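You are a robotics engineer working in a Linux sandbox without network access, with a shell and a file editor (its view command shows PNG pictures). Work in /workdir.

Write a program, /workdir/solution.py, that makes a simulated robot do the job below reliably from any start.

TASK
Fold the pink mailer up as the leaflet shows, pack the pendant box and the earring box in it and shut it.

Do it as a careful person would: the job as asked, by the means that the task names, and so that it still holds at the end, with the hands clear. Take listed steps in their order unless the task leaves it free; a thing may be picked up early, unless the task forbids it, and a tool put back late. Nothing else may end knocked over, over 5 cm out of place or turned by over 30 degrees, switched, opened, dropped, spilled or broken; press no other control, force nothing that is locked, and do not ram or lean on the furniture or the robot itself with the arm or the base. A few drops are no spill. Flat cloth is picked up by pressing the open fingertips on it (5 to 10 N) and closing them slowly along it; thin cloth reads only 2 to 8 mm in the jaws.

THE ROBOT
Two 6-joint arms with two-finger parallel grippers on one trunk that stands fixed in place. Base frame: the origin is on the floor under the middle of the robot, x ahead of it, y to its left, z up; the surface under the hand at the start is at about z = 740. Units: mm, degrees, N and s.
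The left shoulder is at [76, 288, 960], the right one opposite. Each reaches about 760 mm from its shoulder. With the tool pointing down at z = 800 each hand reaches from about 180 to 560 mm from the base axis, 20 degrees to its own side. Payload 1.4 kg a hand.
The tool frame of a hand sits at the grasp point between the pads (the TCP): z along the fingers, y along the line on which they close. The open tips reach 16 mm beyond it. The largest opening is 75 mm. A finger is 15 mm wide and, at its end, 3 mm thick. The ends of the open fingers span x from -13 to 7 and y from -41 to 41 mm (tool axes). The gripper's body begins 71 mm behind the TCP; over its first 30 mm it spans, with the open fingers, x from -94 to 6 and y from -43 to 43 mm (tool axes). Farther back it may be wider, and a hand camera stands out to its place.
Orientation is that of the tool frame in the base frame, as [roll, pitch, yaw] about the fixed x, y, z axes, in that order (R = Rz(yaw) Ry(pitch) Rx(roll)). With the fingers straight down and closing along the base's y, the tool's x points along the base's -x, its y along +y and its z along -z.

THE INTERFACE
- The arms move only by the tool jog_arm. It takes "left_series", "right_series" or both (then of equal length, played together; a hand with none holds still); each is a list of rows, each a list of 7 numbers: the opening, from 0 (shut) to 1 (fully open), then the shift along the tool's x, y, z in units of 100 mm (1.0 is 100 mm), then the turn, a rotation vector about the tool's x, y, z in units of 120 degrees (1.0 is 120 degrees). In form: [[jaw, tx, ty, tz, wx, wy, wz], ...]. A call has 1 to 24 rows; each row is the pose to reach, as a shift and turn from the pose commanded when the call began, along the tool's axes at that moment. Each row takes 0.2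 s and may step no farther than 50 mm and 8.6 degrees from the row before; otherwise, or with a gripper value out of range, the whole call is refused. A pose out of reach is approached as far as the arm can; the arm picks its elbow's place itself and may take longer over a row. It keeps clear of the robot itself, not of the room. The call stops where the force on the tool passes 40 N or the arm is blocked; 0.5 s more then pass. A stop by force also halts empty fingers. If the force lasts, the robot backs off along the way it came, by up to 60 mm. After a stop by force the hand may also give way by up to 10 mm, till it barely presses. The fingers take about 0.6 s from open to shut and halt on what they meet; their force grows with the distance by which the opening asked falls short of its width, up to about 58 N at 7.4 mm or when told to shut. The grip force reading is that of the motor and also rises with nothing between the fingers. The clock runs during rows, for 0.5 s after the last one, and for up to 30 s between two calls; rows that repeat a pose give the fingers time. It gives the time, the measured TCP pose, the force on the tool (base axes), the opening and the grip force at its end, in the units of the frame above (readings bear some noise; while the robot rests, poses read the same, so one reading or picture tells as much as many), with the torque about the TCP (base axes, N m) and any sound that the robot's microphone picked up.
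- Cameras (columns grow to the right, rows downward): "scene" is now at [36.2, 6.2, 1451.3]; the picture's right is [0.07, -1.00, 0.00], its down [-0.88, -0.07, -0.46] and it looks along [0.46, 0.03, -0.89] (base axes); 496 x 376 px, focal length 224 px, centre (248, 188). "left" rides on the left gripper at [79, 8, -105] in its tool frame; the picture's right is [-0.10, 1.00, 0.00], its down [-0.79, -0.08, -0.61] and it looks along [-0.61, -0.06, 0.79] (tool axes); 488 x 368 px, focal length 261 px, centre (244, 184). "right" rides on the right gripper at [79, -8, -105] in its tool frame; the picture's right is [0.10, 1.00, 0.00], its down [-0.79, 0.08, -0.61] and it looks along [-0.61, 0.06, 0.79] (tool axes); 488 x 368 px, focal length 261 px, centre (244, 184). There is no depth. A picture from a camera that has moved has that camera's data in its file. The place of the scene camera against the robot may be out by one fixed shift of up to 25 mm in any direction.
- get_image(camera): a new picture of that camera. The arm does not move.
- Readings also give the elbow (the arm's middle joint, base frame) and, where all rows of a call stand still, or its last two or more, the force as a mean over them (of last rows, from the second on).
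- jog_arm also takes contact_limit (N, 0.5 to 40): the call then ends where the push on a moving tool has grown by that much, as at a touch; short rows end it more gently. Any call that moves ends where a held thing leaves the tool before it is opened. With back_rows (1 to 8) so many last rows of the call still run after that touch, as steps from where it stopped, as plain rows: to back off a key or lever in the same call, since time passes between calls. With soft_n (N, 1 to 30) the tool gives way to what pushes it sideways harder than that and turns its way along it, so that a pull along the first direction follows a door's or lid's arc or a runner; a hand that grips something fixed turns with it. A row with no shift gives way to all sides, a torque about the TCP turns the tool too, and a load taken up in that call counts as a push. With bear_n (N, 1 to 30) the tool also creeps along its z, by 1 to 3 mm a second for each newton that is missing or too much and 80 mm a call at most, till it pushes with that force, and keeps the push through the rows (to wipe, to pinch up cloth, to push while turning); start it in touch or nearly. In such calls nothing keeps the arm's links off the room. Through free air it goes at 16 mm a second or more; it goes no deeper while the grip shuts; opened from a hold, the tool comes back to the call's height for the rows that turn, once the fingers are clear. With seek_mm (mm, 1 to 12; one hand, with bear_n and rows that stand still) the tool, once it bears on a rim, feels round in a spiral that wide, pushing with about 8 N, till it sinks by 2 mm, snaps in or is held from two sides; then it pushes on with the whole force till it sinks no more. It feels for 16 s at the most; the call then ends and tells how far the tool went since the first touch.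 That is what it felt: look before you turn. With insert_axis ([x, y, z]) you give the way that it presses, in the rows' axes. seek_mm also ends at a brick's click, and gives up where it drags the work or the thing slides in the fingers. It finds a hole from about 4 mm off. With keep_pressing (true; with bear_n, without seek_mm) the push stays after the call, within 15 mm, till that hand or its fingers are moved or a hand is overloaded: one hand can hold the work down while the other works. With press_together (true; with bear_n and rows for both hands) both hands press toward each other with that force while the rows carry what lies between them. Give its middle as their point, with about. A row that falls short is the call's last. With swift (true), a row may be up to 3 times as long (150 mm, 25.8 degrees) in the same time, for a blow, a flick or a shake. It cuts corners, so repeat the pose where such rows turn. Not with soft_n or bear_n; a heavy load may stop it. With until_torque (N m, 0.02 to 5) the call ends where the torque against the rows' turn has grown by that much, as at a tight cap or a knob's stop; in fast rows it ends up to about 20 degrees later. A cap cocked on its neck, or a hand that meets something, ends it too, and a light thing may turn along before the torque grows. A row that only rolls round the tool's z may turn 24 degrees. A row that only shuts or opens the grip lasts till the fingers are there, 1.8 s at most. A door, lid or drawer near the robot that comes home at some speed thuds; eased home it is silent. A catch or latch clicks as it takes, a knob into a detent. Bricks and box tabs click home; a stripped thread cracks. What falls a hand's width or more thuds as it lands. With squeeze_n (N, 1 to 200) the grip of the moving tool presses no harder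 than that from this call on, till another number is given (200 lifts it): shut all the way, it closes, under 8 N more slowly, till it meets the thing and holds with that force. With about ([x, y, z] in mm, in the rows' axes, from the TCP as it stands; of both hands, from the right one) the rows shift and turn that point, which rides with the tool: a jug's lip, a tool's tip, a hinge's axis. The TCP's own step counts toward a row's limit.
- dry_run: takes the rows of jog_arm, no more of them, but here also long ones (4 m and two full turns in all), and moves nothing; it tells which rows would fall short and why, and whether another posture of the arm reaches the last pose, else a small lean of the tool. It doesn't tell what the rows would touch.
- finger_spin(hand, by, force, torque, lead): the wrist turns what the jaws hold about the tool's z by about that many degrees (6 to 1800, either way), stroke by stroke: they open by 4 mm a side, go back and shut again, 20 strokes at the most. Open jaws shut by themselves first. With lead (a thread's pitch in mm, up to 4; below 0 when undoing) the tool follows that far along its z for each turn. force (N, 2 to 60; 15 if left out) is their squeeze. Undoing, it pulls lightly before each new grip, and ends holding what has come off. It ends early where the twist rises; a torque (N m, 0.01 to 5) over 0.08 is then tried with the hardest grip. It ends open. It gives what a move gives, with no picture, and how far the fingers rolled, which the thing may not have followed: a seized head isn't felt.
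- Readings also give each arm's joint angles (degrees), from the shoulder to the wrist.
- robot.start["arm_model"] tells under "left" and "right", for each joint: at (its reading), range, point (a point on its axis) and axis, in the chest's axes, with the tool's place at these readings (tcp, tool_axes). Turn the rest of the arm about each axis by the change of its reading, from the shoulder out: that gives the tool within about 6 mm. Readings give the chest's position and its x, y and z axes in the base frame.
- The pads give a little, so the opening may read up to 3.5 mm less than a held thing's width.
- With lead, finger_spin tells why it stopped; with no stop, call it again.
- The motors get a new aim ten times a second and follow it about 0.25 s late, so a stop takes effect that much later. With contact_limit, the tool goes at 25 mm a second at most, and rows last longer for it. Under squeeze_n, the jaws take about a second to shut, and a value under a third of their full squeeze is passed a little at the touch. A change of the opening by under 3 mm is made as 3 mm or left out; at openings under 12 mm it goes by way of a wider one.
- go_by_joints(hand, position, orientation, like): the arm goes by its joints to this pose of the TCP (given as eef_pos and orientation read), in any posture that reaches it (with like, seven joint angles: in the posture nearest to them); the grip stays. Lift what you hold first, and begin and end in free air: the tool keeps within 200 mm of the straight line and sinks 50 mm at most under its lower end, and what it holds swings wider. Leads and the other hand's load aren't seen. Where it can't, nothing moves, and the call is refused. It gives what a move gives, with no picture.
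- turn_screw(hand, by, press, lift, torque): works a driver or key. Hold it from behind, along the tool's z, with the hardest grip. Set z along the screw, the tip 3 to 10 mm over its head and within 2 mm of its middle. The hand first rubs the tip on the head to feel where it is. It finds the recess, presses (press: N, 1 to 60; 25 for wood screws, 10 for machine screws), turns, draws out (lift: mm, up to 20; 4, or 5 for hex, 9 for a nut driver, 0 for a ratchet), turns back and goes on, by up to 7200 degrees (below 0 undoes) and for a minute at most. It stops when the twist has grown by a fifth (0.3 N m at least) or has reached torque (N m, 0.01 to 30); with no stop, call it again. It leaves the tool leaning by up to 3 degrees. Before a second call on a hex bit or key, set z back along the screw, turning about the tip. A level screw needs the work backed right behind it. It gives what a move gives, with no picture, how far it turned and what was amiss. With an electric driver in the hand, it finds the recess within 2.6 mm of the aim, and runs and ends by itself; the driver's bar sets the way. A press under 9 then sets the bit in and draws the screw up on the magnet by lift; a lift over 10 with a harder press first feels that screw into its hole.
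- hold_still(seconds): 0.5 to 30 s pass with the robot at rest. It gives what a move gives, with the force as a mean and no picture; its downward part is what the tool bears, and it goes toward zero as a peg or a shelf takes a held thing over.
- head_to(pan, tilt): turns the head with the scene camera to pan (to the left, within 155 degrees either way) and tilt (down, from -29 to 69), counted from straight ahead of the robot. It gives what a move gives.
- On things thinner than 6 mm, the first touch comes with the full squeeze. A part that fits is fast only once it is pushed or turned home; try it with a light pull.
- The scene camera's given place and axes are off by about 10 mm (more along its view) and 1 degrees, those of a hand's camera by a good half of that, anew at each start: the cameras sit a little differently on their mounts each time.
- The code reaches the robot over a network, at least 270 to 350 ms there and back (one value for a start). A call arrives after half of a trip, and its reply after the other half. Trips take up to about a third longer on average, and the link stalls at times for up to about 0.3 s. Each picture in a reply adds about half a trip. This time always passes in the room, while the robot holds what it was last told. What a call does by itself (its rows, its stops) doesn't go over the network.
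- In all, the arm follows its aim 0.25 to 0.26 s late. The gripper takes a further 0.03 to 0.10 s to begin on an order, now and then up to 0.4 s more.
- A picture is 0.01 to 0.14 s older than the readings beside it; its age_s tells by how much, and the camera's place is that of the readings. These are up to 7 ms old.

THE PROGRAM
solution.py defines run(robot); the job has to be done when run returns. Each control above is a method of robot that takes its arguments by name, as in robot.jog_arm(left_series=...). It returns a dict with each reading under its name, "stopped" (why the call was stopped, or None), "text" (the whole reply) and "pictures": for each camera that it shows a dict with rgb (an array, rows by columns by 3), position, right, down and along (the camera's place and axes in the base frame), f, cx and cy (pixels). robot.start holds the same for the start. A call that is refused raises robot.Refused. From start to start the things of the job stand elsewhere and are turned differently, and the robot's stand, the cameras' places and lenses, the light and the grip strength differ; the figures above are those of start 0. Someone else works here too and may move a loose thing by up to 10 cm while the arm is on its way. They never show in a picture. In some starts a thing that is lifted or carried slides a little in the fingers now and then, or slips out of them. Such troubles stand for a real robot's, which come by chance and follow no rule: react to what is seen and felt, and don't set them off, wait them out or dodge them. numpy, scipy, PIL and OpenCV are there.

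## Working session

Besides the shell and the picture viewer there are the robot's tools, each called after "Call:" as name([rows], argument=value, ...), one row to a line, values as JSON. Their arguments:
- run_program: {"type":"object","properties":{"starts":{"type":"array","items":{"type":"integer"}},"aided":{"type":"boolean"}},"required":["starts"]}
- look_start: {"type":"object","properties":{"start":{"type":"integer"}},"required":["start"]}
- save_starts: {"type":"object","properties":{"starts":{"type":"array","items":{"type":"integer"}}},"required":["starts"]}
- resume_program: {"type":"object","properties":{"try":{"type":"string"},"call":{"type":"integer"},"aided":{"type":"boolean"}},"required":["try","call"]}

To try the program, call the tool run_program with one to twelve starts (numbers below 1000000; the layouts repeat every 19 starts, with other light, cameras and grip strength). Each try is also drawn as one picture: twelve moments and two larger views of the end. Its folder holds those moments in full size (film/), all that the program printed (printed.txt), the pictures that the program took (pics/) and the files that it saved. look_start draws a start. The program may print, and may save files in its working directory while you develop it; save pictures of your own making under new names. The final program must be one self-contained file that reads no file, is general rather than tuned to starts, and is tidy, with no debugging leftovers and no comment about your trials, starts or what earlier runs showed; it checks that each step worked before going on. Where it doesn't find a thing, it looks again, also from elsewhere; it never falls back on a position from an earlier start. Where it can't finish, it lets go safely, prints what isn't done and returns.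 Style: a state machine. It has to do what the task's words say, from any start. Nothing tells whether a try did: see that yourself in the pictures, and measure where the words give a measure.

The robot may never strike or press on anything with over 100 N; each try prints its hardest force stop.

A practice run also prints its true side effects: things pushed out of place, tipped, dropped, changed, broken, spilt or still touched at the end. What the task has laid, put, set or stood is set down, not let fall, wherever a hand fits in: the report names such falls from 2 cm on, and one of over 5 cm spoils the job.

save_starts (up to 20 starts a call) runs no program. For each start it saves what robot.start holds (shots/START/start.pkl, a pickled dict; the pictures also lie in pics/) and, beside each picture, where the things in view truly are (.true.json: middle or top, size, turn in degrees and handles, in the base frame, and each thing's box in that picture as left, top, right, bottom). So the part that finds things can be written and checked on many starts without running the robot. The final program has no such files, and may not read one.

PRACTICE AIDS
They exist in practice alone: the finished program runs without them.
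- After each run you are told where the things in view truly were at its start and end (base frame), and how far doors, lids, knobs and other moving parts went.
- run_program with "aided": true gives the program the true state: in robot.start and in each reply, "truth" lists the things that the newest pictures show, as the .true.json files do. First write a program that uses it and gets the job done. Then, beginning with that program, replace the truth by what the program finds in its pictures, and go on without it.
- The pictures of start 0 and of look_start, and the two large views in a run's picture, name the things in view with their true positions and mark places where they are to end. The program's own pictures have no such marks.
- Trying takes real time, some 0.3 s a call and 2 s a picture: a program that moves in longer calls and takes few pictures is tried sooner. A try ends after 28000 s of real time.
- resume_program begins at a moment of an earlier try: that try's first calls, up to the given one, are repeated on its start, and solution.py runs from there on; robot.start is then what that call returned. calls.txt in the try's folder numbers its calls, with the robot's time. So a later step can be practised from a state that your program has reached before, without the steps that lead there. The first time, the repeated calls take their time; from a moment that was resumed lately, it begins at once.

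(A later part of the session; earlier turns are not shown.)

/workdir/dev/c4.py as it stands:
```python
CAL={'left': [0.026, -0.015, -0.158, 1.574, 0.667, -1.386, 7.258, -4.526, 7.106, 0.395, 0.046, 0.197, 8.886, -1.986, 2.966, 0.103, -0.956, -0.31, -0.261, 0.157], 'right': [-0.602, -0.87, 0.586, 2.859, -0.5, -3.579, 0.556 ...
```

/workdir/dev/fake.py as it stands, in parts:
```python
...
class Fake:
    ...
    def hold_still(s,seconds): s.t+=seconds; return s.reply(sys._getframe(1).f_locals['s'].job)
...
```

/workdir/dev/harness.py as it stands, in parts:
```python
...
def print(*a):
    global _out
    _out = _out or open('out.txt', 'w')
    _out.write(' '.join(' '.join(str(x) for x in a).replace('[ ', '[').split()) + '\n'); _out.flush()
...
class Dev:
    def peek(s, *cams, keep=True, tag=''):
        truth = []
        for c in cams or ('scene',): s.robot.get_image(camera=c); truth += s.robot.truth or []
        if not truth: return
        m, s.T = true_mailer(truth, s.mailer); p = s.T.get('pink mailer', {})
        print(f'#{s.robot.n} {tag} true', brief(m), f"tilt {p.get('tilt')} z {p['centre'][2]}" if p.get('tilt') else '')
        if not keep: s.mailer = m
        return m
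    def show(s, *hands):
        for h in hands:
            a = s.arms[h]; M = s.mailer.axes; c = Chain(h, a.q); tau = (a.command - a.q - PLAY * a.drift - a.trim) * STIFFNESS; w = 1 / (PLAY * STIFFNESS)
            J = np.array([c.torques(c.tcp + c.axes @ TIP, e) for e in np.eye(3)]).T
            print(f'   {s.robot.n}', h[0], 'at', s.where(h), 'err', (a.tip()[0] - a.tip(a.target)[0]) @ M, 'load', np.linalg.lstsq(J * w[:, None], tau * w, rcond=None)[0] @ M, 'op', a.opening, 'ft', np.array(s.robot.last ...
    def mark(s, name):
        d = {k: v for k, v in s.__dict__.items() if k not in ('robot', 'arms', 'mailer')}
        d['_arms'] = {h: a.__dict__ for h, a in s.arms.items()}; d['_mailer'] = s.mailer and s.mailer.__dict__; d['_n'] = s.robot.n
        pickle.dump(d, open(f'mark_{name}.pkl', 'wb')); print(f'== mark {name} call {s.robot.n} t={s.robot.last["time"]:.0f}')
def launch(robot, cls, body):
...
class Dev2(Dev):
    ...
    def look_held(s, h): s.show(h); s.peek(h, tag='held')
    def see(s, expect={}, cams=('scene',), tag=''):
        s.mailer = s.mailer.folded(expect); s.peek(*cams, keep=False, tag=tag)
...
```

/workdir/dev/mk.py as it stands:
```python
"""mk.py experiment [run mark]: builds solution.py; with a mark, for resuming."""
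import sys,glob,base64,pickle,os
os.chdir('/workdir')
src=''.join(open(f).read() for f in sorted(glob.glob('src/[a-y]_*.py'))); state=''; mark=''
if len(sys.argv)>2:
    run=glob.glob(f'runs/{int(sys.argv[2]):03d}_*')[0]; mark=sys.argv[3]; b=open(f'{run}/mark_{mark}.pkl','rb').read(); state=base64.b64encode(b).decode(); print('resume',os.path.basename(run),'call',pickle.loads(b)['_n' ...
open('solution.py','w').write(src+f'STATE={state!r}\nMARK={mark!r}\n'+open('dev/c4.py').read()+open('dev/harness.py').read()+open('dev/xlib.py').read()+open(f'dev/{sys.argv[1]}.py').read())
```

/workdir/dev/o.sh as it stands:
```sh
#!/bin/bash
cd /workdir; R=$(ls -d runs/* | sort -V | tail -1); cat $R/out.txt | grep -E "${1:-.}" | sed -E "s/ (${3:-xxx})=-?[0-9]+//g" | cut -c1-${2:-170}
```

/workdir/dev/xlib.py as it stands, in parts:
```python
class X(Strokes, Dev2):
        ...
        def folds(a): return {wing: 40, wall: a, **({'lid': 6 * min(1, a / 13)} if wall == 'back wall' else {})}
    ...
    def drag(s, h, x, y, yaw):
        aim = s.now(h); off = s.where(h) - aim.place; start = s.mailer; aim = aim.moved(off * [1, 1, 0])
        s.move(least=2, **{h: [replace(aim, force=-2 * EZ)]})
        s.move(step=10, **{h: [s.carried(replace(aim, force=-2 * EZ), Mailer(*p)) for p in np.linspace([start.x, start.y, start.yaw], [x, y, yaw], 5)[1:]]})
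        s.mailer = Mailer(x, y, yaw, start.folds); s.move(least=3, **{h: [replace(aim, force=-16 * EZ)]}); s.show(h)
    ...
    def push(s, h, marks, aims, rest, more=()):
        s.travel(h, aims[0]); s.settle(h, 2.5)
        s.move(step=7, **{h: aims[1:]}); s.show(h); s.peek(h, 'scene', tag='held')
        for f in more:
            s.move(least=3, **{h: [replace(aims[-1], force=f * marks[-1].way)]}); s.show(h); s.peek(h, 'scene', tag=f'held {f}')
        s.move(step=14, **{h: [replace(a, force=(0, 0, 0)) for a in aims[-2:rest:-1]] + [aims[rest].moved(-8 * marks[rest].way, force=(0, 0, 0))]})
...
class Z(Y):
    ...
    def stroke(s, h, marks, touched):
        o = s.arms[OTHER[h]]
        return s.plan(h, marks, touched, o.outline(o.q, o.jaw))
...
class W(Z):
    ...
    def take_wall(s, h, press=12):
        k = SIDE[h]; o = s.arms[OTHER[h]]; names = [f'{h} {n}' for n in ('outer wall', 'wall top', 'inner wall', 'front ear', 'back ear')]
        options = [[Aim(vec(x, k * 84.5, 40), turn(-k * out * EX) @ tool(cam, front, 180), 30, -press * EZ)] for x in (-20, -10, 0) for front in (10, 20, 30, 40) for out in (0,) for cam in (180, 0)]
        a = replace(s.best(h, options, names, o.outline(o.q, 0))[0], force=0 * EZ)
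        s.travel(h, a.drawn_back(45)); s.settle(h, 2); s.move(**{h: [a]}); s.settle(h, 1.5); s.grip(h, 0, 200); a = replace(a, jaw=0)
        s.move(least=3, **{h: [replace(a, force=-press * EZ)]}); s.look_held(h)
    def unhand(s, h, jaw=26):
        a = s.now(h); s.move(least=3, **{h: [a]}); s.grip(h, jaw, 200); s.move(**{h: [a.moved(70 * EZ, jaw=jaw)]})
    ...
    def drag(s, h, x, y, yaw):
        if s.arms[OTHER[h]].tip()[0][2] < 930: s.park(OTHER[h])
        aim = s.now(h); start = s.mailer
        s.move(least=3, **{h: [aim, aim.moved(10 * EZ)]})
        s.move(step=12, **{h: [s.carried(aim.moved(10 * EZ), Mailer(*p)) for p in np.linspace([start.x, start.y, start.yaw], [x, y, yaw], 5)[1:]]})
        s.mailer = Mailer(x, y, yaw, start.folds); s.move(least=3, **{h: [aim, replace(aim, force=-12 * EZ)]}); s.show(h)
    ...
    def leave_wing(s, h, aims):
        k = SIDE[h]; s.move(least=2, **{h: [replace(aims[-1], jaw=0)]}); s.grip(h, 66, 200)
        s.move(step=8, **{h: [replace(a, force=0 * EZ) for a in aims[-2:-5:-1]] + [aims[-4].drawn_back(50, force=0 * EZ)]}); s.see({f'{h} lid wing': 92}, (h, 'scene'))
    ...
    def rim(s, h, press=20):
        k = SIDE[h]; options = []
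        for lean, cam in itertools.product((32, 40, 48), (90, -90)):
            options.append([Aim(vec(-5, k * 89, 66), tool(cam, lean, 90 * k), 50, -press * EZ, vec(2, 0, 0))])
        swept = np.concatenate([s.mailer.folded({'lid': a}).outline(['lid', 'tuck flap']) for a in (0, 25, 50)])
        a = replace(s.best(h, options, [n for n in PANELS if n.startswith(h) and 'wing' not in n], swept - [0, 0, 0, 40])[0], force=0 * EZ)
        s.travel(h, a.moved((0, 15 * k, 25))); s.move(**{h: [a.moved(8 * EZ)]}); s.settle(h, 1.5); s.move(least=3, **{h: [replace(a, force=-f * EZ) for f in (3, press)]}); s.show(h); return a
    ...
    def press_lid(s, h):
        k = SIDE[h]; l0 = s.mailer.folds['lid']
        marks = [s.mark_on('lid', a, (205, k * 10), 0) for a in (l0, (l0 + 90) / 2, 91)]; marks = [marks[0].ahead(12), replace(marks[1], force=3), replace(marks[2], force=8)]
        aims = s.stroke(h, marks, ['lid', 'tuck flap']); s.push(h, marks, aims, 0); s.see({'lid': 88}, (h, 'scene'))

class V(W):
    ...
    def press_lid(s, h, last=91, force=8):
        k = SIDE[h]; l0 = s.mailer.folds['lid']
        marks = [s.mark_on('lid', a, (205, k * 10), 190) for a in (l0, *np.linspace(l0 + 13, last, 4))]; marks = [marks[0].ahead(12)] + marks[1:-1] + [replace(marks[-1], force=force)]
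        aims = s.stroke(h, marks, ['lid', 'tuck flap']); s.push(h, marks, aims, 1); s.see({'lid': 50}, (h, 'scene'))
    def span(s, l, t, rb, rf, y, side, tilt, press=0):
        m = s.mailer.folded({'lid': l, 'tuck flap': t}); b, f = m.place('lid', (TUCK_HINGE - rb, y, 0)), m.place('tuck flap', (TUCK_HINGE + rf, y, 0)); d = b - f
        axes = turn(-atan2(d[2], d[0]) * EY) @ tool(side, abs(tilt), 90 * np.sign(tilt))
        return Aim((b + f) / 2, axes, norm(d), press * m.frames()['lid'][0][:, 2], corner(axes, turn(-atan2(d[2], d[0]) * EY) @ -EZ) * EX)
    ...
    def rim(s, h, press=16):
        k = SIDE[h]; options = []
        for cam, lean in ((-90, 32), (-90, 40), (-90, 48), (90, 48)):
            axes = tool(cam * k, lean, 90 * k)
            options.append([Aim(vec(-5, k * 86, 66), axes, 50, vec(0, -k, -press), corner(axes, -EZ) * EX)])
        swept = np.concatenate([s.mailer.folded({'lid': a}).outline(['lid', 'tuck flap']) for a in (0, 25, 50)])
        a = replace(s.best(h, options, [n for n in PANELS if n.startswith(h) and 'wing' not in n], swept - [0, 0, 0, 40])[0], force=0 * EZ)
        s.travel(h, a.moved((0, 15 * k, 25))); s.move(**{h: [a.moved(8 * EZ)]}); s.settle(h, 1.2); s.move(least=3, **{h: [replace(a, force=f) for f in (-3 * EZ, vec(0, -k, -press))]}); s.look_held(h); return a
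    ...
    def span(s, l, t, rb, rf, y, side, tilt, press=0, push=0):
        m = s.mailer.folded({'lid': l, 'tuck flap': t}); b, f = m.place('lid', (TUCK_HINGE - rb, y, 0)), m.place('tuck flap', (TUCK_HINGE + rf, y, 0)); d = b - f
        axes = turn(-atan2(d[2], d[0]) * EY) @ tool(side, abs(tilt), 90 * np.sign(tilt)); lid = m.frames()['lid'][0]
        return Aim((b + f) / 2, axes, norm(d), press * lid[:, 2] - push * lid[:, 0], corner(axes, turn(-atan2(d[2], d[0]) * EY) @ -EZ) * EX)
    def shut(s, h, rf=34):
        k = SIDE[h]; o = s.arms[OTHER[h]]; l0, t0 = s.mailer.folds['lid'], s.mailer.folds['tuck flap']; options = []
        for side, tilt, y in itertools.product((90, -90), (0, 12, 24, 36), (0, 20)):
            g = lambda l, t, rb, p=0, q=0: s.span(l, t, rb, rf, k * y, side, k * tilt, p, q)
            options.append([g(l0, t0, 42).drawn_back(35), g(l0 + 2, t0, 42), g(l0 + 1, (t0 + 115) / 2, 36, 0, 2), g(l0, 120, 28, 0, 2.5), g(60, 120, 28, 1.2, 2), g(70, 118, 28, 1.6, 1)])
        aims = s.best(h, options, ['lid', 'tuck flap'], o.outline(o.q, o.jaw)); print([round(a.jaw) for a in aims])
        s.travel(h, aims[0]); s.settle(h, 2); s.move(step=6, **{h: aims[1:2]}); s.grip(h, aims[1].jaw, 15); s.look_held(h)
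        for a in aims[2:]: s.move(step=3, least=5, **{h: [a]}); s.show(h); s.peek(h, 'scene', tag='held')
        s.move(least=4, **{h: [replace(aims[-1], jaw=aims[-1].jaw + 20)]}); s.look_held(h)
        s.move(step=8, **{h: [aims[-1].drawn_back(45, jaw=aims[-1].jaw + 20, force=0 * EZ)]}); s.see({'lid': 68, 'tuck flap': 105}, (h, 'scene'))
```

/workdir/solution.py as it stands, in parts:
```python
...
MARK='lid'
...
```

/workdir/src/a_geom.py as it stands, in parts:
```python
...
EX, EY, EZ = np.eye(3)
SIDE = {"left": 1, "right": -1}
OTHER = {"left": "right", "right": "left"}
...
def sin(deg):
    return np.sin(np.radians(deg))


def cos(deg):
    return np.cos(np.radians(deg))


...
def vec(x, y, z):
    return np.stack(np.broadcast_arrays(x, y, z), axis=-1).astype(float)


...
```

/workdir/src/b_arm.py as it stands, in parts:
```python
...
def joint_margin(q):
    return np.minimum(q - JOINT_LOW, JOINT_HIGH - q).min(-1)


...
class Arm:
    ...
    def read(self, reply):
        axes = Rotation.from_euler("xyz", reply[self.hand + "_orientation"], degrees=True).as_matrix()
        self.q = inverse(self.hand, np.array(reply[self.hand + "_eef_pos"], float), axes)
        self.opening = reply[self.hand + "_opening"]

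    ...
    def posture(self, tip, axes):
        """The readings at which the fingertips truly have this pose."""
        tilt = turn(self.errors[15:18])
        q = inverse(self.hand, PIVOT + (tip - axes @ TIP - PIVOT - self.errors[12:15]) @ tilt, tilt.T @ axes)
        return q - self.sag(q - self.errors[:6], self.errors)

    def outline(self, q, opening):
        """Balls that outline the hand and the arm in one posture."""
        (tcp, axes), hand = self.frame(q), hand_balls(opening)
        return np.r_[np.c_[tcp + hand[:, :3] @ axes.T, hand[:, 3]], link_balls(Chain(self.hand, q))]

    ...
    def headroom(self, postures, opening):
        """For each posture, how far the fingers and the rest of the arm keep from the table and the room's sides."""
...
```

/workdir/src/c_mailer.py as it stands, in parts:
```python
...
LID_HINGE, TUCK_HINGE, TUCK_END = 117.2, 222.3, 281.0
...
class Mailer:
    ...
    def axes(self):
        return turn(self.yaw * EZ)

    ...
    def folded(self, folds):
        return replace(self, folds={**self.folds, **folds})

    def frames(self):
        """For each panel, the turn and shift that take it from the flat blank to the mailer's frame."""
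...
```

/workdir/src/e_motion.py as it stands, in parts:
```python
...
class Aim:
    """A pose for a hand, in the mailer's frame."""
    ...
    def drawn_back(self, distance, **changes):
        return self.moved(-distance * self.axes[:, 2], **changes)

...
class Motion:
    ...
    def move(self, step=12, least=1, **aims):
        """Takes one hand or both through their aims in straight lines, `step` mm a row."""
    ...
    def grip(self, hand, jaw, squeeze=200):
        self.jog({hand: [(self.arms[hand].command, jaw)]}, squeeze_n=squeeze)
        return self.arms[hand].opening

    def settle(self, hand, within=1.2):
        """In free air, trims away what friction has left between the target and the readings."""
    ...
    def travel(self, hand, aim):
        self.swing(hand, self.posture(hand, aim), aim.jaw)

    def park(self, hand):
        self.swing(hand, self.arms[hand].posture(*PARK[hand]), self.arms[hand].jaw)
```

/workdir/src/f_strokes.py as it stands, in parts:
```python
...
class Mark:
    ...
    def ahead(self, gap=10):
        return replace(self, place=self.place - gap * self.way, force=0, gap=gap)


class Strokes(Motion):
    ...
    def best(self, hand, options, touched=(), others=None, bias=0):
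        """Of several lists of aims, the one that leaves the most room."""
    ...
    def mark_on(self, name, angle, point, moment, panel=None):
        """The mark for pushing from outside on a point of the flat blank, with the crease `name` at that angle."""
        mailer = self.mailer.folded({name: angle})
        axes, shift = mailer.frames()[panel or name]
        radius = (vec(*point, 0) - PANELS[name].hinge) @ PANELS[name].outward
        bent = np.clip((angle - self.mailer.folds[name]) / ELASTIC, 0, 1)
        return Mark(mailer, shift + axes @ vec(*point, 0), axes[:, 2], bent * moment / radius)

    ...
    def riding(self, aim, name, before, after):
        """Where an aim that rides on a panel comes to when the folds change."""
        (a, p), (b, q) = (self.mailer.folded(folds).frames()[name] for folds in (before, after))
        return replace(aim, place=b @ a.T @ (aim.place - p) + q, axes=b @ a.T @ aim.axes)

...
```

Call:
resume_program(try="069_start4", call=432, aided=true)

```text
start 4: the program ran to its end; ended at 926 s after 0 calls; force stops 0; side effects: mailer right roll is still touched; picture: runs/070_start4/film.png
truly, at the start (base frame, mm): pink mailer middle [424.0, -25.0, 741.0], turned -105.0 degrees; pendant box middle [517.0, -282.0, 757.0], turned -56.0 degrees; pink mailer inside top [428.0, -26.0, 743.0], turned -105.0 degrees; earring box middle [430.0, -341.0, 757.0], turned -56.0 degrees; pink mailer left inner wall middle [472.0, 158.0, 741.0], turned to 0.0 degrees (shut 90.0, open 0.0); pink mailer left front ear middle [370.0, 101.0, 741.0], turned to -0.0 degrees (shut 90.0, open 0.0); pink mailer left wall top middle [463.0, 125.0, 741.0], turned to 0.0 degrees (shut 90.0, open 0.0); pink mailer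 left outer wall middle [454.0, 91.0, 741.0], turned to -0.0 degrees (shut 90.0, open 0.0); order board middle [476.0, -310.0, 744.0], turned -56.0 degrees; pink mailer right inner wall middle [376.0, -208.0, 741.0], turned to 0.0 degrees (shut 90.0, open 0.0); pink mailer right wall top middle [384.0, -175.0, 741.0], turned to 0.0 degrees (shut 90.0, open 0.0); pink mailer front wall middle [341.0, -3.0, 741.0], turned to 0.0 degrees (shut 90.0, open 0.0)
truly, at the end (base frame, mm): pink mailer middle [397.0, 117.0, 741.0], turned -78.0 degrees; pendant box middle [392.0, 146.0, 752.0], turned -77.0 degrees; earring box middle [407.0, 85.0, 752.0], turned -78.0 degrees; pink mailer right wall top middle [415.0, 34.0, 804.0], turned to 89.8 degrees (shut 90.0, open 0.0); pink mailer right lid wing middle [412.0, 43.0, 826.0], turned to 95.7 degrees (shut 90.0, open 0.0); pink mailer right outer wall middle [416.0, 30.0, 773.0], turned to 90.4 degrees (shut 90.0, open 0.0); pink mailer lid middle [413.0, 120.0, 842.0], turned to 43.5 degrees (shut 90.0, open 0.0); pink mailer tuck flap middle [350.0, 106.0, 873.0], turned to 58.5 degrees (shut 90.0, open 0.0); pink mailer front wall middle [344.0, 105.0, 773.0], turned to 89.7 degrees (shut 90.0, open 0.0); pink mailer left lid wing middle [382.0, 187.0, 826.0], turned to 103.3 degrees (shut 90.0, open 0.0); pink mailer back wall middle [449.0, 128.0, 773.0], turned to 91.1 degrees (shut 90.0, open 0.0); pink mailer left wall top middle [379.0, 200.0, 805.0], turned to 87.7 degrees (shut 90.0, open 0.0); pink mailer left inner wall middle [380.0, 196.0, 774.0], turned to 91.6 degrees (shut 90.0, open 0.0); pink mailer left outer wall middle [378.0, 203.0, 773.0], turned to 89.6 degrees (shut 90.0, open 0.0); order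 board middle [475.0, -310.0, 744.0], turned -56.0 degrees; mailer leaflet middle [831.0, -17.0, 873.0], turned -105.0 degrees
truly, parts that move: pink mailer left inner wall turns from 90 (shut) to 0 (open) degrees: 0 at the start, 0 to 91.6 on the way, 91.6 at the end; pink mailer left front ear turns from 90 (shut) to 0 (open) degrees: -0 at the start, -0 to -0 on the way, -0 at the end; pink mailer left wall top turns from 90 (shut) to 0 (open) degrees: 0 at the start, 0 to 87.7 on the way, 87.7 at the end; pink mailer left outer wall turns from 90 (shut) to 0 (open) degrees: -0 at the start, -0 to 89.6 on the way, 89.6 at the end; pink mailer right inner wall turns from 90 (shut) to 0 (open) degrees: 0 at the start, 0 to 0 on the way, 0 at the end; pink mailer right wall top turns from 90 (shut) to 0 (open) degrees: 0 at the start, 0 to 89.8 on the way, 89.8 at the end; pink mailer front wall turns from 90 (shut) to 0 (open) degrees: 0 at the start, 0 to 89.7 on the way, 89.7 at the end; pink mailer left lid wing turns from 90 (shut) to 0 (open) degrees: 103.6 at the start, 103.3 to 103.6 on the way, 103.3 at the end
FAILED ", line 1310, in shut
    aims = s.best(h, options, ['lid', 'tuck flap'], o.outline(o.q, o.jaw)); print([round(a.jaw) for a in aims])
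  File "solution.py", line 690, in best
    raise Trouble(f"the {hand} hand has no room for its stroke")
<run_path>.Trouble: the left hand has no room for its stroke
```

```bash
cd /workdir; dev/o.sh "^[^p]" 200 'lfe|lbe|low|lwt|liw|rfe|rbe|row|rwt|riw'
```

```text
opt [-9 2 19 45 50 44] [28 46 57 89 76 -49] c90 l19 t0
opt [-7 4 21 47 45 39] [26 42 64 87 76 -51] c90 l19 t0
opt [1 13 30 54 38 32] [24 37 71 78 67 -51] c92 l23 t33
opt [2 13 31 50 34 27] [21 34 75 77 67 -53] c92 l23 t33
opt [12 23 41 43 27 21] [18 29 84 67 58 -53] c94 l31 t53
opt [11 23 41 40 23 16] [16 27 87 68 58 -56] c94 l31 t53
opt [22 34 53 34 18 12] [44 12 162 -54 99 -53] c73 l58 t136
opt [20 33 51 31 14 8] [41 10 166 -56 97 -55] c73 l58 t136
opt [-3 -5 -10 -17 -22 -23] [47 10 151 -12 129 141] c270 l49 t180
opt [-1 -2 -7 -14 -19 -20] [45 7 156 -15 128 138] c270 l49 t180
opt [ 0 -2 -7 -10 -12 -11] [37 2 153 -14 109 130] c266 l41 t162
opt [2 0 -3 -7 -9 -9] [33 0 157 -16 107 127] c266 l41 t162
opt [3 0 -3 -4 -4 -2] [21 0 144 0 81 122] c265 l33 t132
opt [6 3 0 -1 -1 0] [17 -1 146 1 79 119] c265 l33 t132
opt [6 0 -1 0 1 3] [10 13 130 20 54 119] c271 l36 t87
opt [10 5 3 3 4 3] [10 2 151 -10 64 114] c262 l42 t119
Traceback (most recent call last): File "solution.py", line 926, in launch try: body(job) ~~~~^^^^^ File "solution.py", line 1330, in body s.shut(L); s.show(Rr); s.mark('shut') ~~~~~~^^^ File "solutio
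```

```bash
cd /workdir; sed -i 's/def shut(s, h, rf=34):/def shut(s, h, rf=30):/; s/g(l0 + 1, (t0 + 115) \/ 2, 36, 0, 2), g(l0, 120, 28, 0, 2.5), g(60, 120, 28, 1.2, 2), g(70, 118, 28, 1.6, 1)/g(l0 + 1, (t0 + 115) \/ 2, 37, 0, 2), g(l0, 122, 32, 0, 2.5), g(58, 122, 32, 1.2, 2), g(68, 120, 32, 1.6, 1)/' dev/xlib.py
python3 dev/mk.py x9 69 lid && python3 dev/fake.py; grep -E "plan|Error|Trouble|^\[" /tmp/out.txt | cut -c1-200
```

```text
resume 069_start4 call 432
fake end 18 calls 79 s
plan l cost 9.3 c97 l41 t63 c92 l36 t81 c81 l44 t122 c78 l49 t129 | jm 16@5 table 91@5 body 20@5 card 7@5 arm 95@5 [-10.2 40.6 148.8]
[65, 65, 51, 33, 33, 34]
plan l cost 0.1 c180 l12 t180 | jm 36@0 table 120@4 body 72@4 card 39@4 arm 62@4 back [0 0 0 0 0]
```

Call:
resume_program(try="069_start4", call=432, aided=true)

```text
start 4: the program ran to its end; ended at 1022 s after 37 calls; force stops 0; side effects: none; picture: runs/071_start4/film.png
truly, at the start (base frame, mm): pink mailer middle [424.0, -25.0, 741.0], turned -105.0 degrees; pendant box middle [517.0, -282.0, 757.0], turned -56.0 degrees; pink mailer inside top [428.0, -26.0, 743.0], turned -105.0 degrees; earring box middle [430.0, -341.0, 757.0], turned -56.0 degrees; pink mailer left inner wall middle [472.0, 158.0, 741.0], turned to 0.0 degrees (shut 90.0, open 0.0); pink mailer left front ear middle [370.0, 101.0, 741.0], turned to -0.0 degrees (shut 90.0, open 0.0); pink mailer left wall top middle [463.0, 125.0, 741.0], turned to 0.0 degrees (shut 90.0, open 0.0); pink mailer left outer wall middle [454.0, 91.0, 741.0], turned to -0.0 degrees (shut 90.0, open 0.0); order board middle [476.0, -310.0, 744.0], turned -56.0 degrees; pink mailer right inner wall middle [376.0, -208.0, 741.0], turned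 to 0.0 degrees (shut 90.0, open 0.0); pink mailer right wall top middle [384.0, -175.0, 741.0], turned to 0.0 degrees (shut 90.0, open 0.0); pink mailer front wall middle [341.0, -3.0, 741.0], turned to 0.0 degrees (shut 90.0, open 0.0)
truly, at the end (base frame, mm): pink mailer left wall top middle [379.0, 202.0, 805.0], turned to 87.8 degrees (shut 90.0, open 0.0); pink mailer left outer wall middle [379.0, 205.0, 773.0], turned to 89.6 degrees (shut 90.0, open 0.0); pink mailer left inner wall middle [380.0, 198.0, 774.0], turned to 91.5 degrees (shut 90.0, open 0.0); pink mailer left lid wing middle [383.0, 189.0, 780.0], turned to 103.2 degrees (shut 90.0, open 0.0); order board middle [475.0, -310.0, 744.0], turned -56.0 degrees; pink mailer lid middle [397.0, 119.0, 802.0], turned to 91.2 degrees (shut 90.0, open 0.0); pink mailer front wall middle [344.0, 107.0, 773.0], turned to 89.3 degrees (shut 90.0, open 0.0); pink mailer tuck flap middle [347.0, 108.0, 772.0], turned to 88.4 degrees (shut 90.0, open 0.0); pink mailer back wall middle [449.0, 130.0, 773.0], turned to 91.1 degrees (shut 90.0, open 0.0); pink mailer right wall top middle [415.0, 35.0, 805.0], turned to 89.4 degrees (shut 90.0, open 0.0); pink mailer right lid wing middle [413.0, 46.0, 779.0], turned to 95.7 degrees (shut 90.0, open 0.0); pink mailer right inner wall middle [414.0, 39.0, 774.0], turned to 89.9 degrees (shut 90.0, open 0.0); pink mailer right outer wall middle [415.0, 32.0, 773.0], turned to 89.6 degrees (shut 90.0, open 0.0)
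truly, parts that move: pink mailer left inner wall turns from 90 (shut) to 0 (open) degrees: 0 at the start, 0 to 91.6 on the way, 91.5 at the end; pink mailer left front ear turns from 90 (shut) to 0 (open) degrees: -0 at the start, -0 to -0 on the way, -0 at the end; pink mailer left wall top turns from 90 (shut) to 0 (open) degrees: 0 at the start, 0 to 87.8 on the way, 87.8 at the end; pink mailer left outer wall turns from 90 (shut) to 0 (open) degrees: -0 at the start, -0 to 89.6 on the way, 89.6 at the end; pink mailer right inner wall turns from 90 (shut) to 0 (open) degrees: 0 at the start, 0 to 90.4 on the way, 89.9 at the end; pink mailer right wall top turns from 90 (shut) to 0 (open) degrees: 0 at the start, 0 to 90.4 on the way, 89.4 at the end; pink mailer front wall turns from 90 (shut) to 0 (open) degrees: 0 at the start, 0 to 89.7 on the way, 89.3 at the end; pink mailer right lid wing turns from 90 (shut) to 0 (open) degrees: 95.7 at the start, 95.7 to 95.7 on the way, 95.7 at the end
```

```bash
cd /workdir; dev/o.sh "^[^p]" 200 'lfe|lbe|low|lwt|liw|rfe|rbe|row|rwt|riw'
```

```text
[65, 65, 51, 33, 33, 34]
435 l at [-19.8 14.6 124.4] err [1.1 0.9 0.1] load [-0.2 -0.6 -1. ] op 64.9 ft [1. 2. -0.]
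#436 held true 397.2 116.8 12.3 fw=90 bw=91 L=46 tf=59 lw=103 rw=96
437 l at [-18.8 15. 119.6] err [1.9 1.5 -1.4] load [1.1 -0.1 -1.5] op 50.3 ft [-0. 0. 1.]
#439 held true 397.0 116.6 12.2 fw=90 bw=91 L=48 tf=85 lw=103 rw=96
440 l at [-21.2 16.9 114.8] err [-5. 3.4 -3.7] load [3.1 -1.2 -3.6] op 31.6 ft [0. -1. 1.]
#442 held true 397.2 117.2 12.1 fw=90 bw=91 L=52 tf=112 lw=103 rw=96
443 l at [-32.6 15.9 95. ] err [-6.2 2.9 -5.3] load [2.2 -0.5 -2.5] op 31.6 ft [0. -0. 1.]
#445 held true 397.2 117.1 12.0 fw=90 bw=91 L=66 tf=109 lw=103 rw=96
446 l at [-37.3 15.2 78.6] err [-6. 2.3 -7.7] load [-1.2 2. 1.5] op 32.0 ft [3. -2. 2.]
#448 held true 397.3 117.1 12.0 fw=90 bw=91 L=77 tf=107 lw=103 rw=96
449 l at [-30.6 15.5 84.4] err [-0.1 2.6 -2.7] load [-0.8 0.5 -1.4] op 53.7 ft [-1. 0. 3.]
#450 held true 397.3 117.2 12.0 fw=89 bw=91 L=74 tf=102 lw=103 rw=96
#453 true 397.3 117.4 12.0 fw=89 bw=91 L=63 tf=104 lw=103 rw=96
453 r at [-12.9 -82.6 64.6] err [-1.9 -0.6 -6.6] load [-0.2 2.2 -16.9] op 10.9 ft [1. -2. 18.]
== mark shut call 453 t=958
456 l at [-26.8 11.6 64.1] err [-0.1 1.3 -1.9] load [0.5 -0. -7.9] op 0.0 ft [-0. 1. 8.]
#458 held true 397.1 117.5 12.0 fw=89 bw=91 L=91 tf=88 lw=103 rw=96
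#461 true 397.1 117.6 12.0 fw=89 bw=91 L=91 tf=88 lw=103 rw=96
#467 true 397.0 118.6 12.0 fw=89 bw=91 L=91 tf=88 lw=103 rw=96
#469 true 397.0 118.6 12.0 fw=89 bw=91 L=91 tf=88 lw=103 rw=96
== mark press call 469 t=1022
```

```bash
cd /workdir; cat >> dev/xlib.py <<'EOF'
    def lower_lid(s, h):
        k = SIDE[h]; l0 = s.mailer.folds['lid']
        marks = [s.mark_on('lid', a, (262, k * 10), 190, 'tuck flap') for a in (l0, *np.linspace(l0 + 13, 86, 5))]; marks[0] = marks[0].ahead(12)
        aims = s.stroke(h, marks, ['lid', 'tuck flap']); s.push(h, marks, aims, 2); s.see({'lid': 47}, (h, 'scene'))
    def anvil(s, h, rf=32):
        k = SIDE[h]; o = s.arms[OTHER[h]]; l0, t0 = s.mailer.folds['lid'], s.mailer.folds['tuck flap']; options = []
        for side, tilt, y in itertools.product((90, -90), (0, 12, 24, 36), (0, 20)):
            g = lambda l, t, rb, p=0, q=0: s.span(l, t, rb, rf, k * y, side, k * tilt, p, q)
            flat = g(90, 0, 40); front = flat.point - np.sign(flat.axes[0, 1]) * flat.jaw / 2 * EY
            def on(l, f): m = s.mark_on('lid', l, (TUCK_HINGE + rf, k * y), 0, 'tuck flap'); return replace(flat, place=m.place, force=f * m.way, point=front)
            aims = [on(l0 - 10, 0), on(l0 + 2, 0), on(60, 1), on(75, 1.3), on(90, 2)]
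            aims += [g(90, 0, 40, 14), g(88, 30, 40, 14), g(85, 54, 40, 12), g(80, 76, 38, 7, 2), g(72, 92, 36, 2, 3), g(60, 110, 33, 0, 3), g(49, 126, 30, 0, 2.5), g(58, 126, 30, 1.2, 2), g(70, 124, 30, 1.6, 1)]
            options.append(aims)
        aims = s.best(h, options, ['lid', 'tuck flap'], o.outline(o.q, o.jaw)); print([round(a.jaw) for a in aims])
        s.travel(h, aims[0]); s.settle(h, 2); s.grip(h, aims[0].jaw, 30); s.move(step=8, **{h: aims[1:5]}); s.look_held(h)
        for a in aims[5:]: s.move(step=4, least=4, **{h: [a]}); s.show(h); s.peek(h, tag='held')
        s.move(least=4, **{h: [replace(aims[-1], jaw=aims[-1].jaw + 20)]}); s.look_held(h)
        s.move(step=8, **{h: [aims[-1].drawn_back(45, jaw=aims[-1].jaw + 20, force=0 * EZ)]}); s.see({'lid': 68, 'tuck flap': 105}, (h, 'scene'))
EOF
cat > dev/x9.py <<'EOF'
def body(s):
    go = [MARK in ('', FIRST)]
    def stage(name):
        if not go[0]: go[0] = name == MARK; return False
        if name == STOP: go[0] = False; globals()['MARK'] = 'never'
        return go[0]
    if stage('wings'):
        s.park(Rr); s.leave_wing(L, [Aim(**x) for x in s.kept]); s.park(L); s.mark('wings')
    if stage('lid'):
        s.rim(Rr); s.lower_lid(L); s.show(Rr); s.mark('lid')
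    if stage('shut'):
        s.anvil(L); s.show(Rr); s.mark('shut')
    if stage('press'):
        s.press_lid(L); s.park(L); s.unhand(Rr, 20); s.park(Rr); s.see(); s.robot.hold_still(seconds=30); s.see(); s.mark('press')
FIRST, STOP = 'rwing', ''
def run(robot): launch(robot, V, body)
EOF
python3 dev/mk.py x9 61 rwing && python3 dev/fake.py; grep -E "plan|Error|Trouble|^\[" /tmp/out.txt | cut -c1-200
```

```text
resume 061_start4 call 389
FAILED ion.py", line 1328, in anvil
    aims = s.best(h, options, ['lid', 'tuck flap'], o.outline(o.q, o.jaw)); print([round(a.jaw) for a in aims])
  File "solution.py", line 690, in best
    raise Trouble(f"the {hand} hand has no room for its stroke")
sol.Trouble: the left hand has no room for its stroke

fake end 12 calls 38 s
plan r cost 2.9 c180 l52 t270 | jm 41@0 table 80@0 body 101@0 card 35@0 arm 282@0 [-15. -83.3 66. ]
plan l cost 0.2 c195 l24 t120 c195 l24 t80 c195 l24 t40 c195 l24 t20 | jm 19@3 table 106@5 body 65@5 card -11@3 arm 71@5 back [4 0 0 0 0 0]
plan l cost 380.0 c90 l0 t0 c90 l11 t180 c90 l24 t180 c90 l34 t180 c90 l45 t180 | jm 11@0 table 85@13 body 5@13 card -16@4 arm 33@7 [-27. 20. 175.1]
Traceback (most recent call last): File "solution.py", line 926, in launch try: body(job) ~~~~^^^^^ File "solution.py", line 1344, in body s.anvil(L); s.show(Rr); s.mark('shut') ~~~~~~~^^^ File "solut
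```

```bash
cd /workdir; python3 - <<'EOF'
s=open('dev/xlib.py').read()
s=s.replace("""        aims = s.best(h, options, ['lid', 'tuck flap'], o.outline(o.q, o.jaw)); print([round(a.jaw) for a in aims])
        s.travel(h, aims[0]); s.settle(h, 2); s.grip(h, aims[0].jaw, 30)""","""        keep = s.mailer; s.mailer = keep.folded({'lid': 90}); aims = s.best(h, options, ['lid', 'tuck flap'], o.outline(o.q, o.jaw)); s.mailer = keep; print([round(a.jaw) for a in aims])
        s.travel(h, aims[0]); s.settle(h, 2); s.grip(h, aims[0].jaw, 30)""")
open('dev/xlib.py','w').write(s)
s=open('dev/x9.py').read()
s=s.replace("s.park(L); s.mark('wings')","s.park(L); s.take_wall(Rr); s.drag(Rr, 435, 110, 0); s.unhand(Rr); s.see(); s.mark('wings')")
open('dev/x9.py','w').write(s)
EOF
python3 dev/mk.py x9 61 rwing && python3 dev/fake.py; grep -E "plan|Error|Trouble|^\[" /tmp/out.txt | cut -c1-200
```

```text
resume 061_start4 call 389
fake end 46 calls 148 s
plan r cost 22.1 c180 l40 t180 | jm 59@0 table 59@0 body 48@0 card 6@0 arm 202@0 [ 0. -84.5 40. ]
plan r cost 3.9 c180 l52 t270 | jm 42@0 table 80@0 body 121@0 card 35@0 arm 287@0 [-15. -83.3 66. ]
plan l cost 0.2 c180 l24 t140 c180 l24 t100 c180 l24 t60 c180 l24 t40 | jm 20@4 table 108@5 body 122@5 card -4@5 arm 72@5 back [4 0 0 0 0 0]
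plan l cost 14.6 c90 l24 t89 c88 l26 t113 c85 l33 t132 c85 l33 t132 c83 l41 t141 c80 l50 t148 | jm 18@0 table 81@13 body 38@13 card 26@13 arm 59@4 [-27. 0. 175.1]
[72, 72, 72, 72, 72, 72, 70, 66, 57, 49, 40, 31, 31, 32]
plan l cost 0.0 c165 l12 t120 | jm 32@0 table 120@4 body 127@4 card 33@4 arm 64@4 back [0 0 0 0 0]
```

Call:
resume_program(try="061_start4", call=389, aided=true)

```text
start 4: the program ran to its end; ended at 1026 s after 83 calls; force stops 0; side effects: none; picture: runs/072_start4/film.png
truly, at the start (base frame, mm): pink mailer middle [424.0, -25.0, 741.0], turned -105.0 degrees; pendant box middle [517.0, -282.0, 757.0], turned -56.0 degrees; pink mailer inside top [428.0, -26.0, 743.0], turned -105.0 degrees; earring box middle [430.0, -341.0, 757.0], turned -56.0 degrees; pink mailer left inner wall middle [472.0, 158.0, 741.0], turned to 0.0 degrees (shut 90.0, open 0.0); pink mailer left front ear middle [370.0, 101.0, 741.0], turned to -0.0 degrees (shut 90.0, open 0.0); pink mailer left wall top middle [463.0, 125.0, 741.0], turned to 0.0 degrees (shut 90.0, open 0.0); pink mailer left outer wall middle [454.0, 91.0, 741.0], turned to -0.0 degrees (shut 90.0, open 0.0); order board middle [476.0, -310.0, 744.0], turned -56.0 degrees; pink mailer right inner wall middle [376.0, -208.0, 741.0], turned to 0.0 degrees (shut 90.0, open 0.0); pink mailer right wall top middle [384.0, -175.0, 741.0], turned to 0.0 degrees (shut 90.0, open 0.0); pink mailer front wall middle [341.0, -3.0, 741.0], turned to 0.0 degrees (shut 90.0, open 0.0)
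truly, at the end (base frame, mm): pink mailer middle [436.0, 115.0, 741.0], turned -91.0 degrees; pendant box middle [438.0, 145.0, 752.0], turned -90.0 degrees; earring box middle [439.0, 82.0, 752.0], turned -92.0 degrees; pink mailer left wall top middle [437.0, 200.0, 805.0], turned to 87.8 degrees (shut 90.0, open 0.0); order board middle [475.0, -310.0, 744.0], turned -56.0 degrees; pink mailer tuck flap middle [376.0, 116.0, 874.0], turned to 16.5 degrees (shut 90.0, open 0.0); pink mailer left outer wall middle [437.0, 203.0, 773.0], turned to 89.6 degrees (shut 90.0, open 0.0); pink mailer left inner wall middle [437.0, 196.0, 774.0], turned to 91.6 degrees (shut 90.0, open 0.0); pink mailer lid middle [445.0, 115.0, 835.0], turned to 53.9 degrees (shut 90.0, open 0.0); pink mailer front wall middle [382.0, 116.0, 773.0], turned to 90.4 degrees (shut 90.0, open 0.0); pink mailer back wall middle [489.0, 114.0, 773.0], turned to 91.0 degrees (shut 90.0, open 0.0); pink mailer right lid wing middle [431.0, 38.0, 816.0], turned to 90.4 degrees (shut 90.0, open 0.0); pink mailer right wall top middle [434.0, 30.0, 804.0], turned to 91.3 degrees (shut 90.0, open 0.0); pink mailer right outer wall middle [434.0, 26.0, 773.0], turned to 89.6 degrees (shut 90.0, open 0.0)
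truly, parts that move: pink mailer left inner wall turns from 90 (shut) to 0 (open) degrees: 0 at the start, 0 to 91.6 on the way, 91.6 at the end; pink mailer left front ear turns from 90 (shut) to 0 (open) degrees: -0 at the start, -0 to 89.5 on the way, 89.5 at the end; pink mailer left wall top turns from 90 (shut) to 0 (open) degrees: 0 at the start, 0 to 87.8 on the way, 87.8 at the end; pink mailer left outer wall turns from 90 (shut) to 0 (open) degrees: -0 at the start, -0 to 89.6 on the way, 89.6 at the end; pink mailer right inner wall turns from 90 (shut) to 0 (open) degrees: 0 at the start, 0 to 92.7 on the way, 88.1 at the end; pink mailer right wall top turns from 90 (shut) to 0 (open) degrees: 0 at the start, 0 to 92.4 on the way, 91.3 at the end; pink mailer front wall turns from 90 (shut) to 0 (open) degrees: 0 at the start, 0 to 91.2 on the way, 90.4 at the end; pink mailer left lid wing turns from 90 (shut) to 0 (open) degrees: 172 at the start, 103 to 172 on the way, 103 at the end
```

```bash
cd /workdir; dev/o.sh "^[^p]" 200 'lfe|lbe|low|lwt|liw|rfe|rbe|row|rwt|riw'
```

```text
#395 true 383.9 117.4 6.8 fw=90 bw=90 lw=104 rw=97
402 r at [-18.9 -80.9 39.3] err [-4. -0.6 -5.6] load [-1.6 -1.4 -9.6] op 8.8 ft [-0. 1. 13.]
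#403 held true 385.1 118.2 6.6 fw=90 bw=90 L=2 lw=104 rw=86 tilt 1 z 742.0
406 r at [-20. -82.3 39.9] err [-4.6 -1.8 -5.3] load [-0.6 -0.6 -12. ] op 8.8 ft [1. 3. 12.]
#410 true 435.8 109.0 0.0 fw=90 bw=90 L=2 lw=103 rw=90
== mark wings call 410 t=882
418 r at [-12.9 -80.2 64.6] err [-1.7 -0.8 -6.8] load [-0.2 1.7 -16.6] op 11.6 ft [4. -2. 16.]
#420 true 435.7 110.3 -0.3 fw=90 bw=90 lw=103 rw=90
420 r at [-12.3 -81.6 64.6] err [-1.7 -0.8 -6.8] load [-0.2 1.7 -16.6] op 11.6 ft [4. -2. 16.]
424 l at [-87.1 9.1 77. ] err [6.4 0.9 -1.5] load [-1. -0.5 -1.5] op 0.0 ft [4. -0. 1.]
#426 held true 435.5 110.9 -0.1 fw=90 bw=91 L=84 tf=3 lw=103 rw=90
#429 true 435.2 110.8 -0.0 fw=90 bw=91 L=47 tf=2 lw=103 rw=90
429 r at [-12.6 -81.7 64.6] err [-2.1 -0.4 -6.9] load [-0.3 1.4 -16.6] op 11.6 ft [2. -2. 17.]
== mark lid call 429 t=922
[72, 72, 72, 72, 72, 72, 70, 66, 57, 49, 40, 31, 31, 32]
432 l at [-47. -4.6 70. ] err [1.4 2.6 2.8] load [1. -1.4 -4.8] op 72.1 ft [1. 1. 8.]
#433 held true 435.4 111.0 0.0 fw=90 bw=91 L=88 tf=4 lw=103 rw=90
434 l at [-44.6 -5.8 71.1] err [0.5 4. -0.2] load [ 0.2 -1.1 -15. ] op 71.7 ft [1. 0. 16.]
#435 held true 435.4 111.0 0.0 fw=90 bw=91 L=88 tf=5 lw=103 rw=90
436 l at [-44.9 -6.8 66. ] err [-3.7 4. -1.9] load [-0.2 -0.9 -15.4] op 72.1 ft [3. 0. 13.]
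#437 held true 435.4 111.1 0.0 fw=91 bw=91 L=87 tf=31 lw=103 rw=90
438 l at [-46.8 -6.8 63.4] err [-9.1 4.1 -4.5] load [-0.2 -0.5 -13.8] op 66.3 ft [1. -1. 12.]
#439 held true 435.3 111.1 0.0 fw=91 bw=91 L=87 tf=41 lw=103 rw=90
440 l at [-51.2 -4.7 62.1] err [-12.6 4.4 -7.5] load [3.1 -0.8 -9.3] op 58.8 ft [1. 0. 7.]
#441 held true 435.2 111.1 0.0 fw=91 bw=91 L=87 tf=43 lw=103 rw=90
442 l at [-54.1 -1.9 64.3] err [-15. 5.3 -12.8] load [3.3 0.1 -1. ] op 49.6 ft [-6. 2. 0.]
#443 held true 435.7 111.1 -0.3 fw=91 bw=91 L=87 tf=36 lw=103 rw=90
444 l at [-22.2 -8. 100.6] err [7.6 -0.6 5.3] load [2. -0.2 -1.7] op 39.8 ft [-0. -0. 0.]
#445 held true 436.7 111.1 -0.9 fw=91 bw=90 L=78 tf=22 lw=103 rw=90
446 l at [-10.1 -6.6 115.8] err [8.9 0.8 5.4] load [1.3 -0.9 -2.4] op 29.6 ft [-0. -2. 0.]
#447 held true 436.6 111.1 -0.9 fw=91 bw=90 L=65 tf=21 lw=103 rw=90
448 l at [-20.4 -6.1 100.5] err [4.1 1.6 1.3] load [-1.6 0.7 0.5] op 29.6 ft [2. -1. 0.]
#449 held true 436.5 111.1 -0.8 fw=91 bw=91 L=76 tf=21 lw=103 rw=90
450 l at [-29.5 -5. 84. ] err [0.7 2.6 1.5] load [2.6 -1.4 -4. ] op 32.6 ft [-1. -0. 6.]
#451 held true 436.5 111.1 -0.9 fw=91 bw=91 L=88 tf=20 lw=103 rw=90
452 l at [-22.1 -6. 92.4] err [7.2 1.7 8.7] load [2.5 -1.9 -5.9] op 51.7 ft [-2. 1. 4.]
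#453 held true 436.6 111.1 -0.9 fw=90 bw=91 L=88 tf=18 lw=103 rw=90
#456 true 436.4 111.3 -0.6 fw=90 bw=91 L=75 tf=18 lw=103 rw=90
456 r at [-13.1 -81.7 64.4] err [-2.2 0.1 -7. ] load [-0.3 1.1 -16.3] op 11.6 ft [2. -2. 16.]
== mark shut call 456 t=963
459 l at [-27.9 8.7 70. ] err [-1.2 -1.5 3.4] load [ 1.2 0.1 -10.7] op 0.0 ft [1. 0. 12.]
#461 held true 436.2 111.4 -0.7 fw=90 bw=91 L=88 tf=16 lw=103 rw=90
#464 true 436.4 111.4 -0.6 fw=90 bw=91 L=82 tf=16 lw=103 rw=90
#470 true 435.6 115.0 -0.9 fw=90 bw=91 L=54 tf=16 lw=103 rw=90
#472 true 435.6 115.0 -0.9 fw=90 bw=91 L=54 tf=16 lw=103 rw=90
== mark press call 472 t=1026
```

```bash
cd /workdir; cat > dev/x10.py <<'EOF'
def body(s):
    name = 'tuck flap'; r = 30; depth = 22; keep = s.mailer
    for h, ys in (('right', (130, 60)), ('left', (130, 60, 0))):
     k = SIDE[h]
     for x, y0, yaw in itertools.product((400, 440), ys, (0, 15 * k, 30 * k)):
      s.mailer = replace(keep, x=x, y=y0, yaw=yaw); row = []
      for l1 in (0, -25):
        axes, shift = s.mailer.frames()[name]; res = []
        for flip in (1, -1):
          for skew in range(-18, 50, 6):
            z = vec(-sin(skew), -k * cos(skew), 0); y = flip * EZ
            a = Aim(shift + axes @ vec(TUCK_HINGE + r, k * (72.8 - depth), 1.5), axes @ np.column_stack([np.cross(y, z), y, z]), 30, point=vec(0, 0, 0))
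            aims = [a.drawn_back(depth + 20), a] + [replace(s.riding(a, name, {}, {name: 135 * t, 'lid': l1 * t}), jaw=0) for t in np.linspace(0, 1, 10)[1:]]
            Q = np.array([s.posture(h, m) for m in aims]); res.append((int(joint_margin(Q).min()), flip, skew, int(s.arms[h].headroom(Q, 0)[1].min())))
        row += [l1, max(res)]
      print(h, x, y0, yaw, *row)
def run(robot): launch(robot, V, body)
EOF
python3 dev/mk.py x10 61 pack && python3 dev/fake.py; cat /tmp/out.txt
```

```text
resume 061_start4 call 360
fake end 0 calls 0 s
right 400 130 0 0 (-11, 1, 0, 31) -25 (2, 1, 0, 47)
right 400 130 -15 0 (-13, 1, 0, 31) -25 (-5, 1, -6, 54)
right 400 130 -30 0 (-13, 1, -6, 46) -25 (-10, 1, -6, 54)
right 400 60 0 0 (-11, 1, 0, 30) -25 (-3, 1, 0, 46)
right 400 60 -15 0 (-17, 1, -6, 44) -25 (-12, 1, -6, 53)
right 400 60 -30 0 (-21, 1, -6, 45) -25 (-17, 1, -6, 53)
right 440 130 0 0 (-9, 1, 6, 19) -25 (9, 1, 0, 47)
right 440 130 -15 0 (-11, 1, 0, 31) -25 (0, 1, 0, 47)
right 440 130 -30 0 (-13, 1, 0, 32) -25 (-5, 1, -6, 54)
right 440 60 0 0 (-11, 1, 0, 30) -25 (4, 1, 0, 46)
right 440 60 -15 0 (-13, 1, 0, 30) -25 (-6, 1, 0, 46)
right 440 60 -30 0 (-14, 1, -6, 44) -25 (-10, 1, -6, 53)
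left 400 130 0 0 (-52, 1, 0, 67) -25 (-34, 1, 24, 55)
left 400 130 15 0 (-41, 1, 6, 59) -25 (-14, 1, 6, 68)
left 400 130 30 0 (-41, -1, 0, 30) -25 (-28, 1, 12, 61)
left 400 60 0 0 (-40, 1, 6, 59) -25 (-10, 1, 6, 69)
left 400 60 15 0 (-26, -1, 0, 30) -25 (-16, -1, 0, 45)
left 400 60 30 0 (-29, -1, -6, 44) -25 (-26, -1, -6, 52)
left 400 0 0 0 (-13, -1, 0, 29) -25 (-4, -1, 0, 45)
left 400 0 15 0 (-23, -1, -6, 43) -25 (-15, -1, 0, 46)
left 400 0 30 0 (-25, -1, -6, 44) -25 (-20, -1, -6, 53)
left 440 130 0 0 (-62, 1, 36, 0) -25 (-25, 1, 24, 54)
left 440 130 15 0 (-29, 1, 6, 59) -25 (-5, 1, 6, 68)
left 440 130 30 0 (-29, -1, 0, 30) -25 (-19, -1, 0, 45)
left 440 60 0 0 (-33, 1, 6, 59) -25 (-7, 1, 12, 63)
left 440 60 15 0 (-16, -1, 0, 29) -25 (-8, -1, 0, 45)
left 440 60 30 0 (-21, -1, -6, 43) -25 (-18, -1, -6, 52)
left 440 0 0 0 (-13, -1, 0, 29) -25 (0, -1, 0, 45)
left 440 0 15 0 (-15, -1, 0, 30) -25 (-7, -1, 0, 46)
left 440 0 30 0 (-18, -1, -6, 44) -25 (-13, -1, -6, 52)
```

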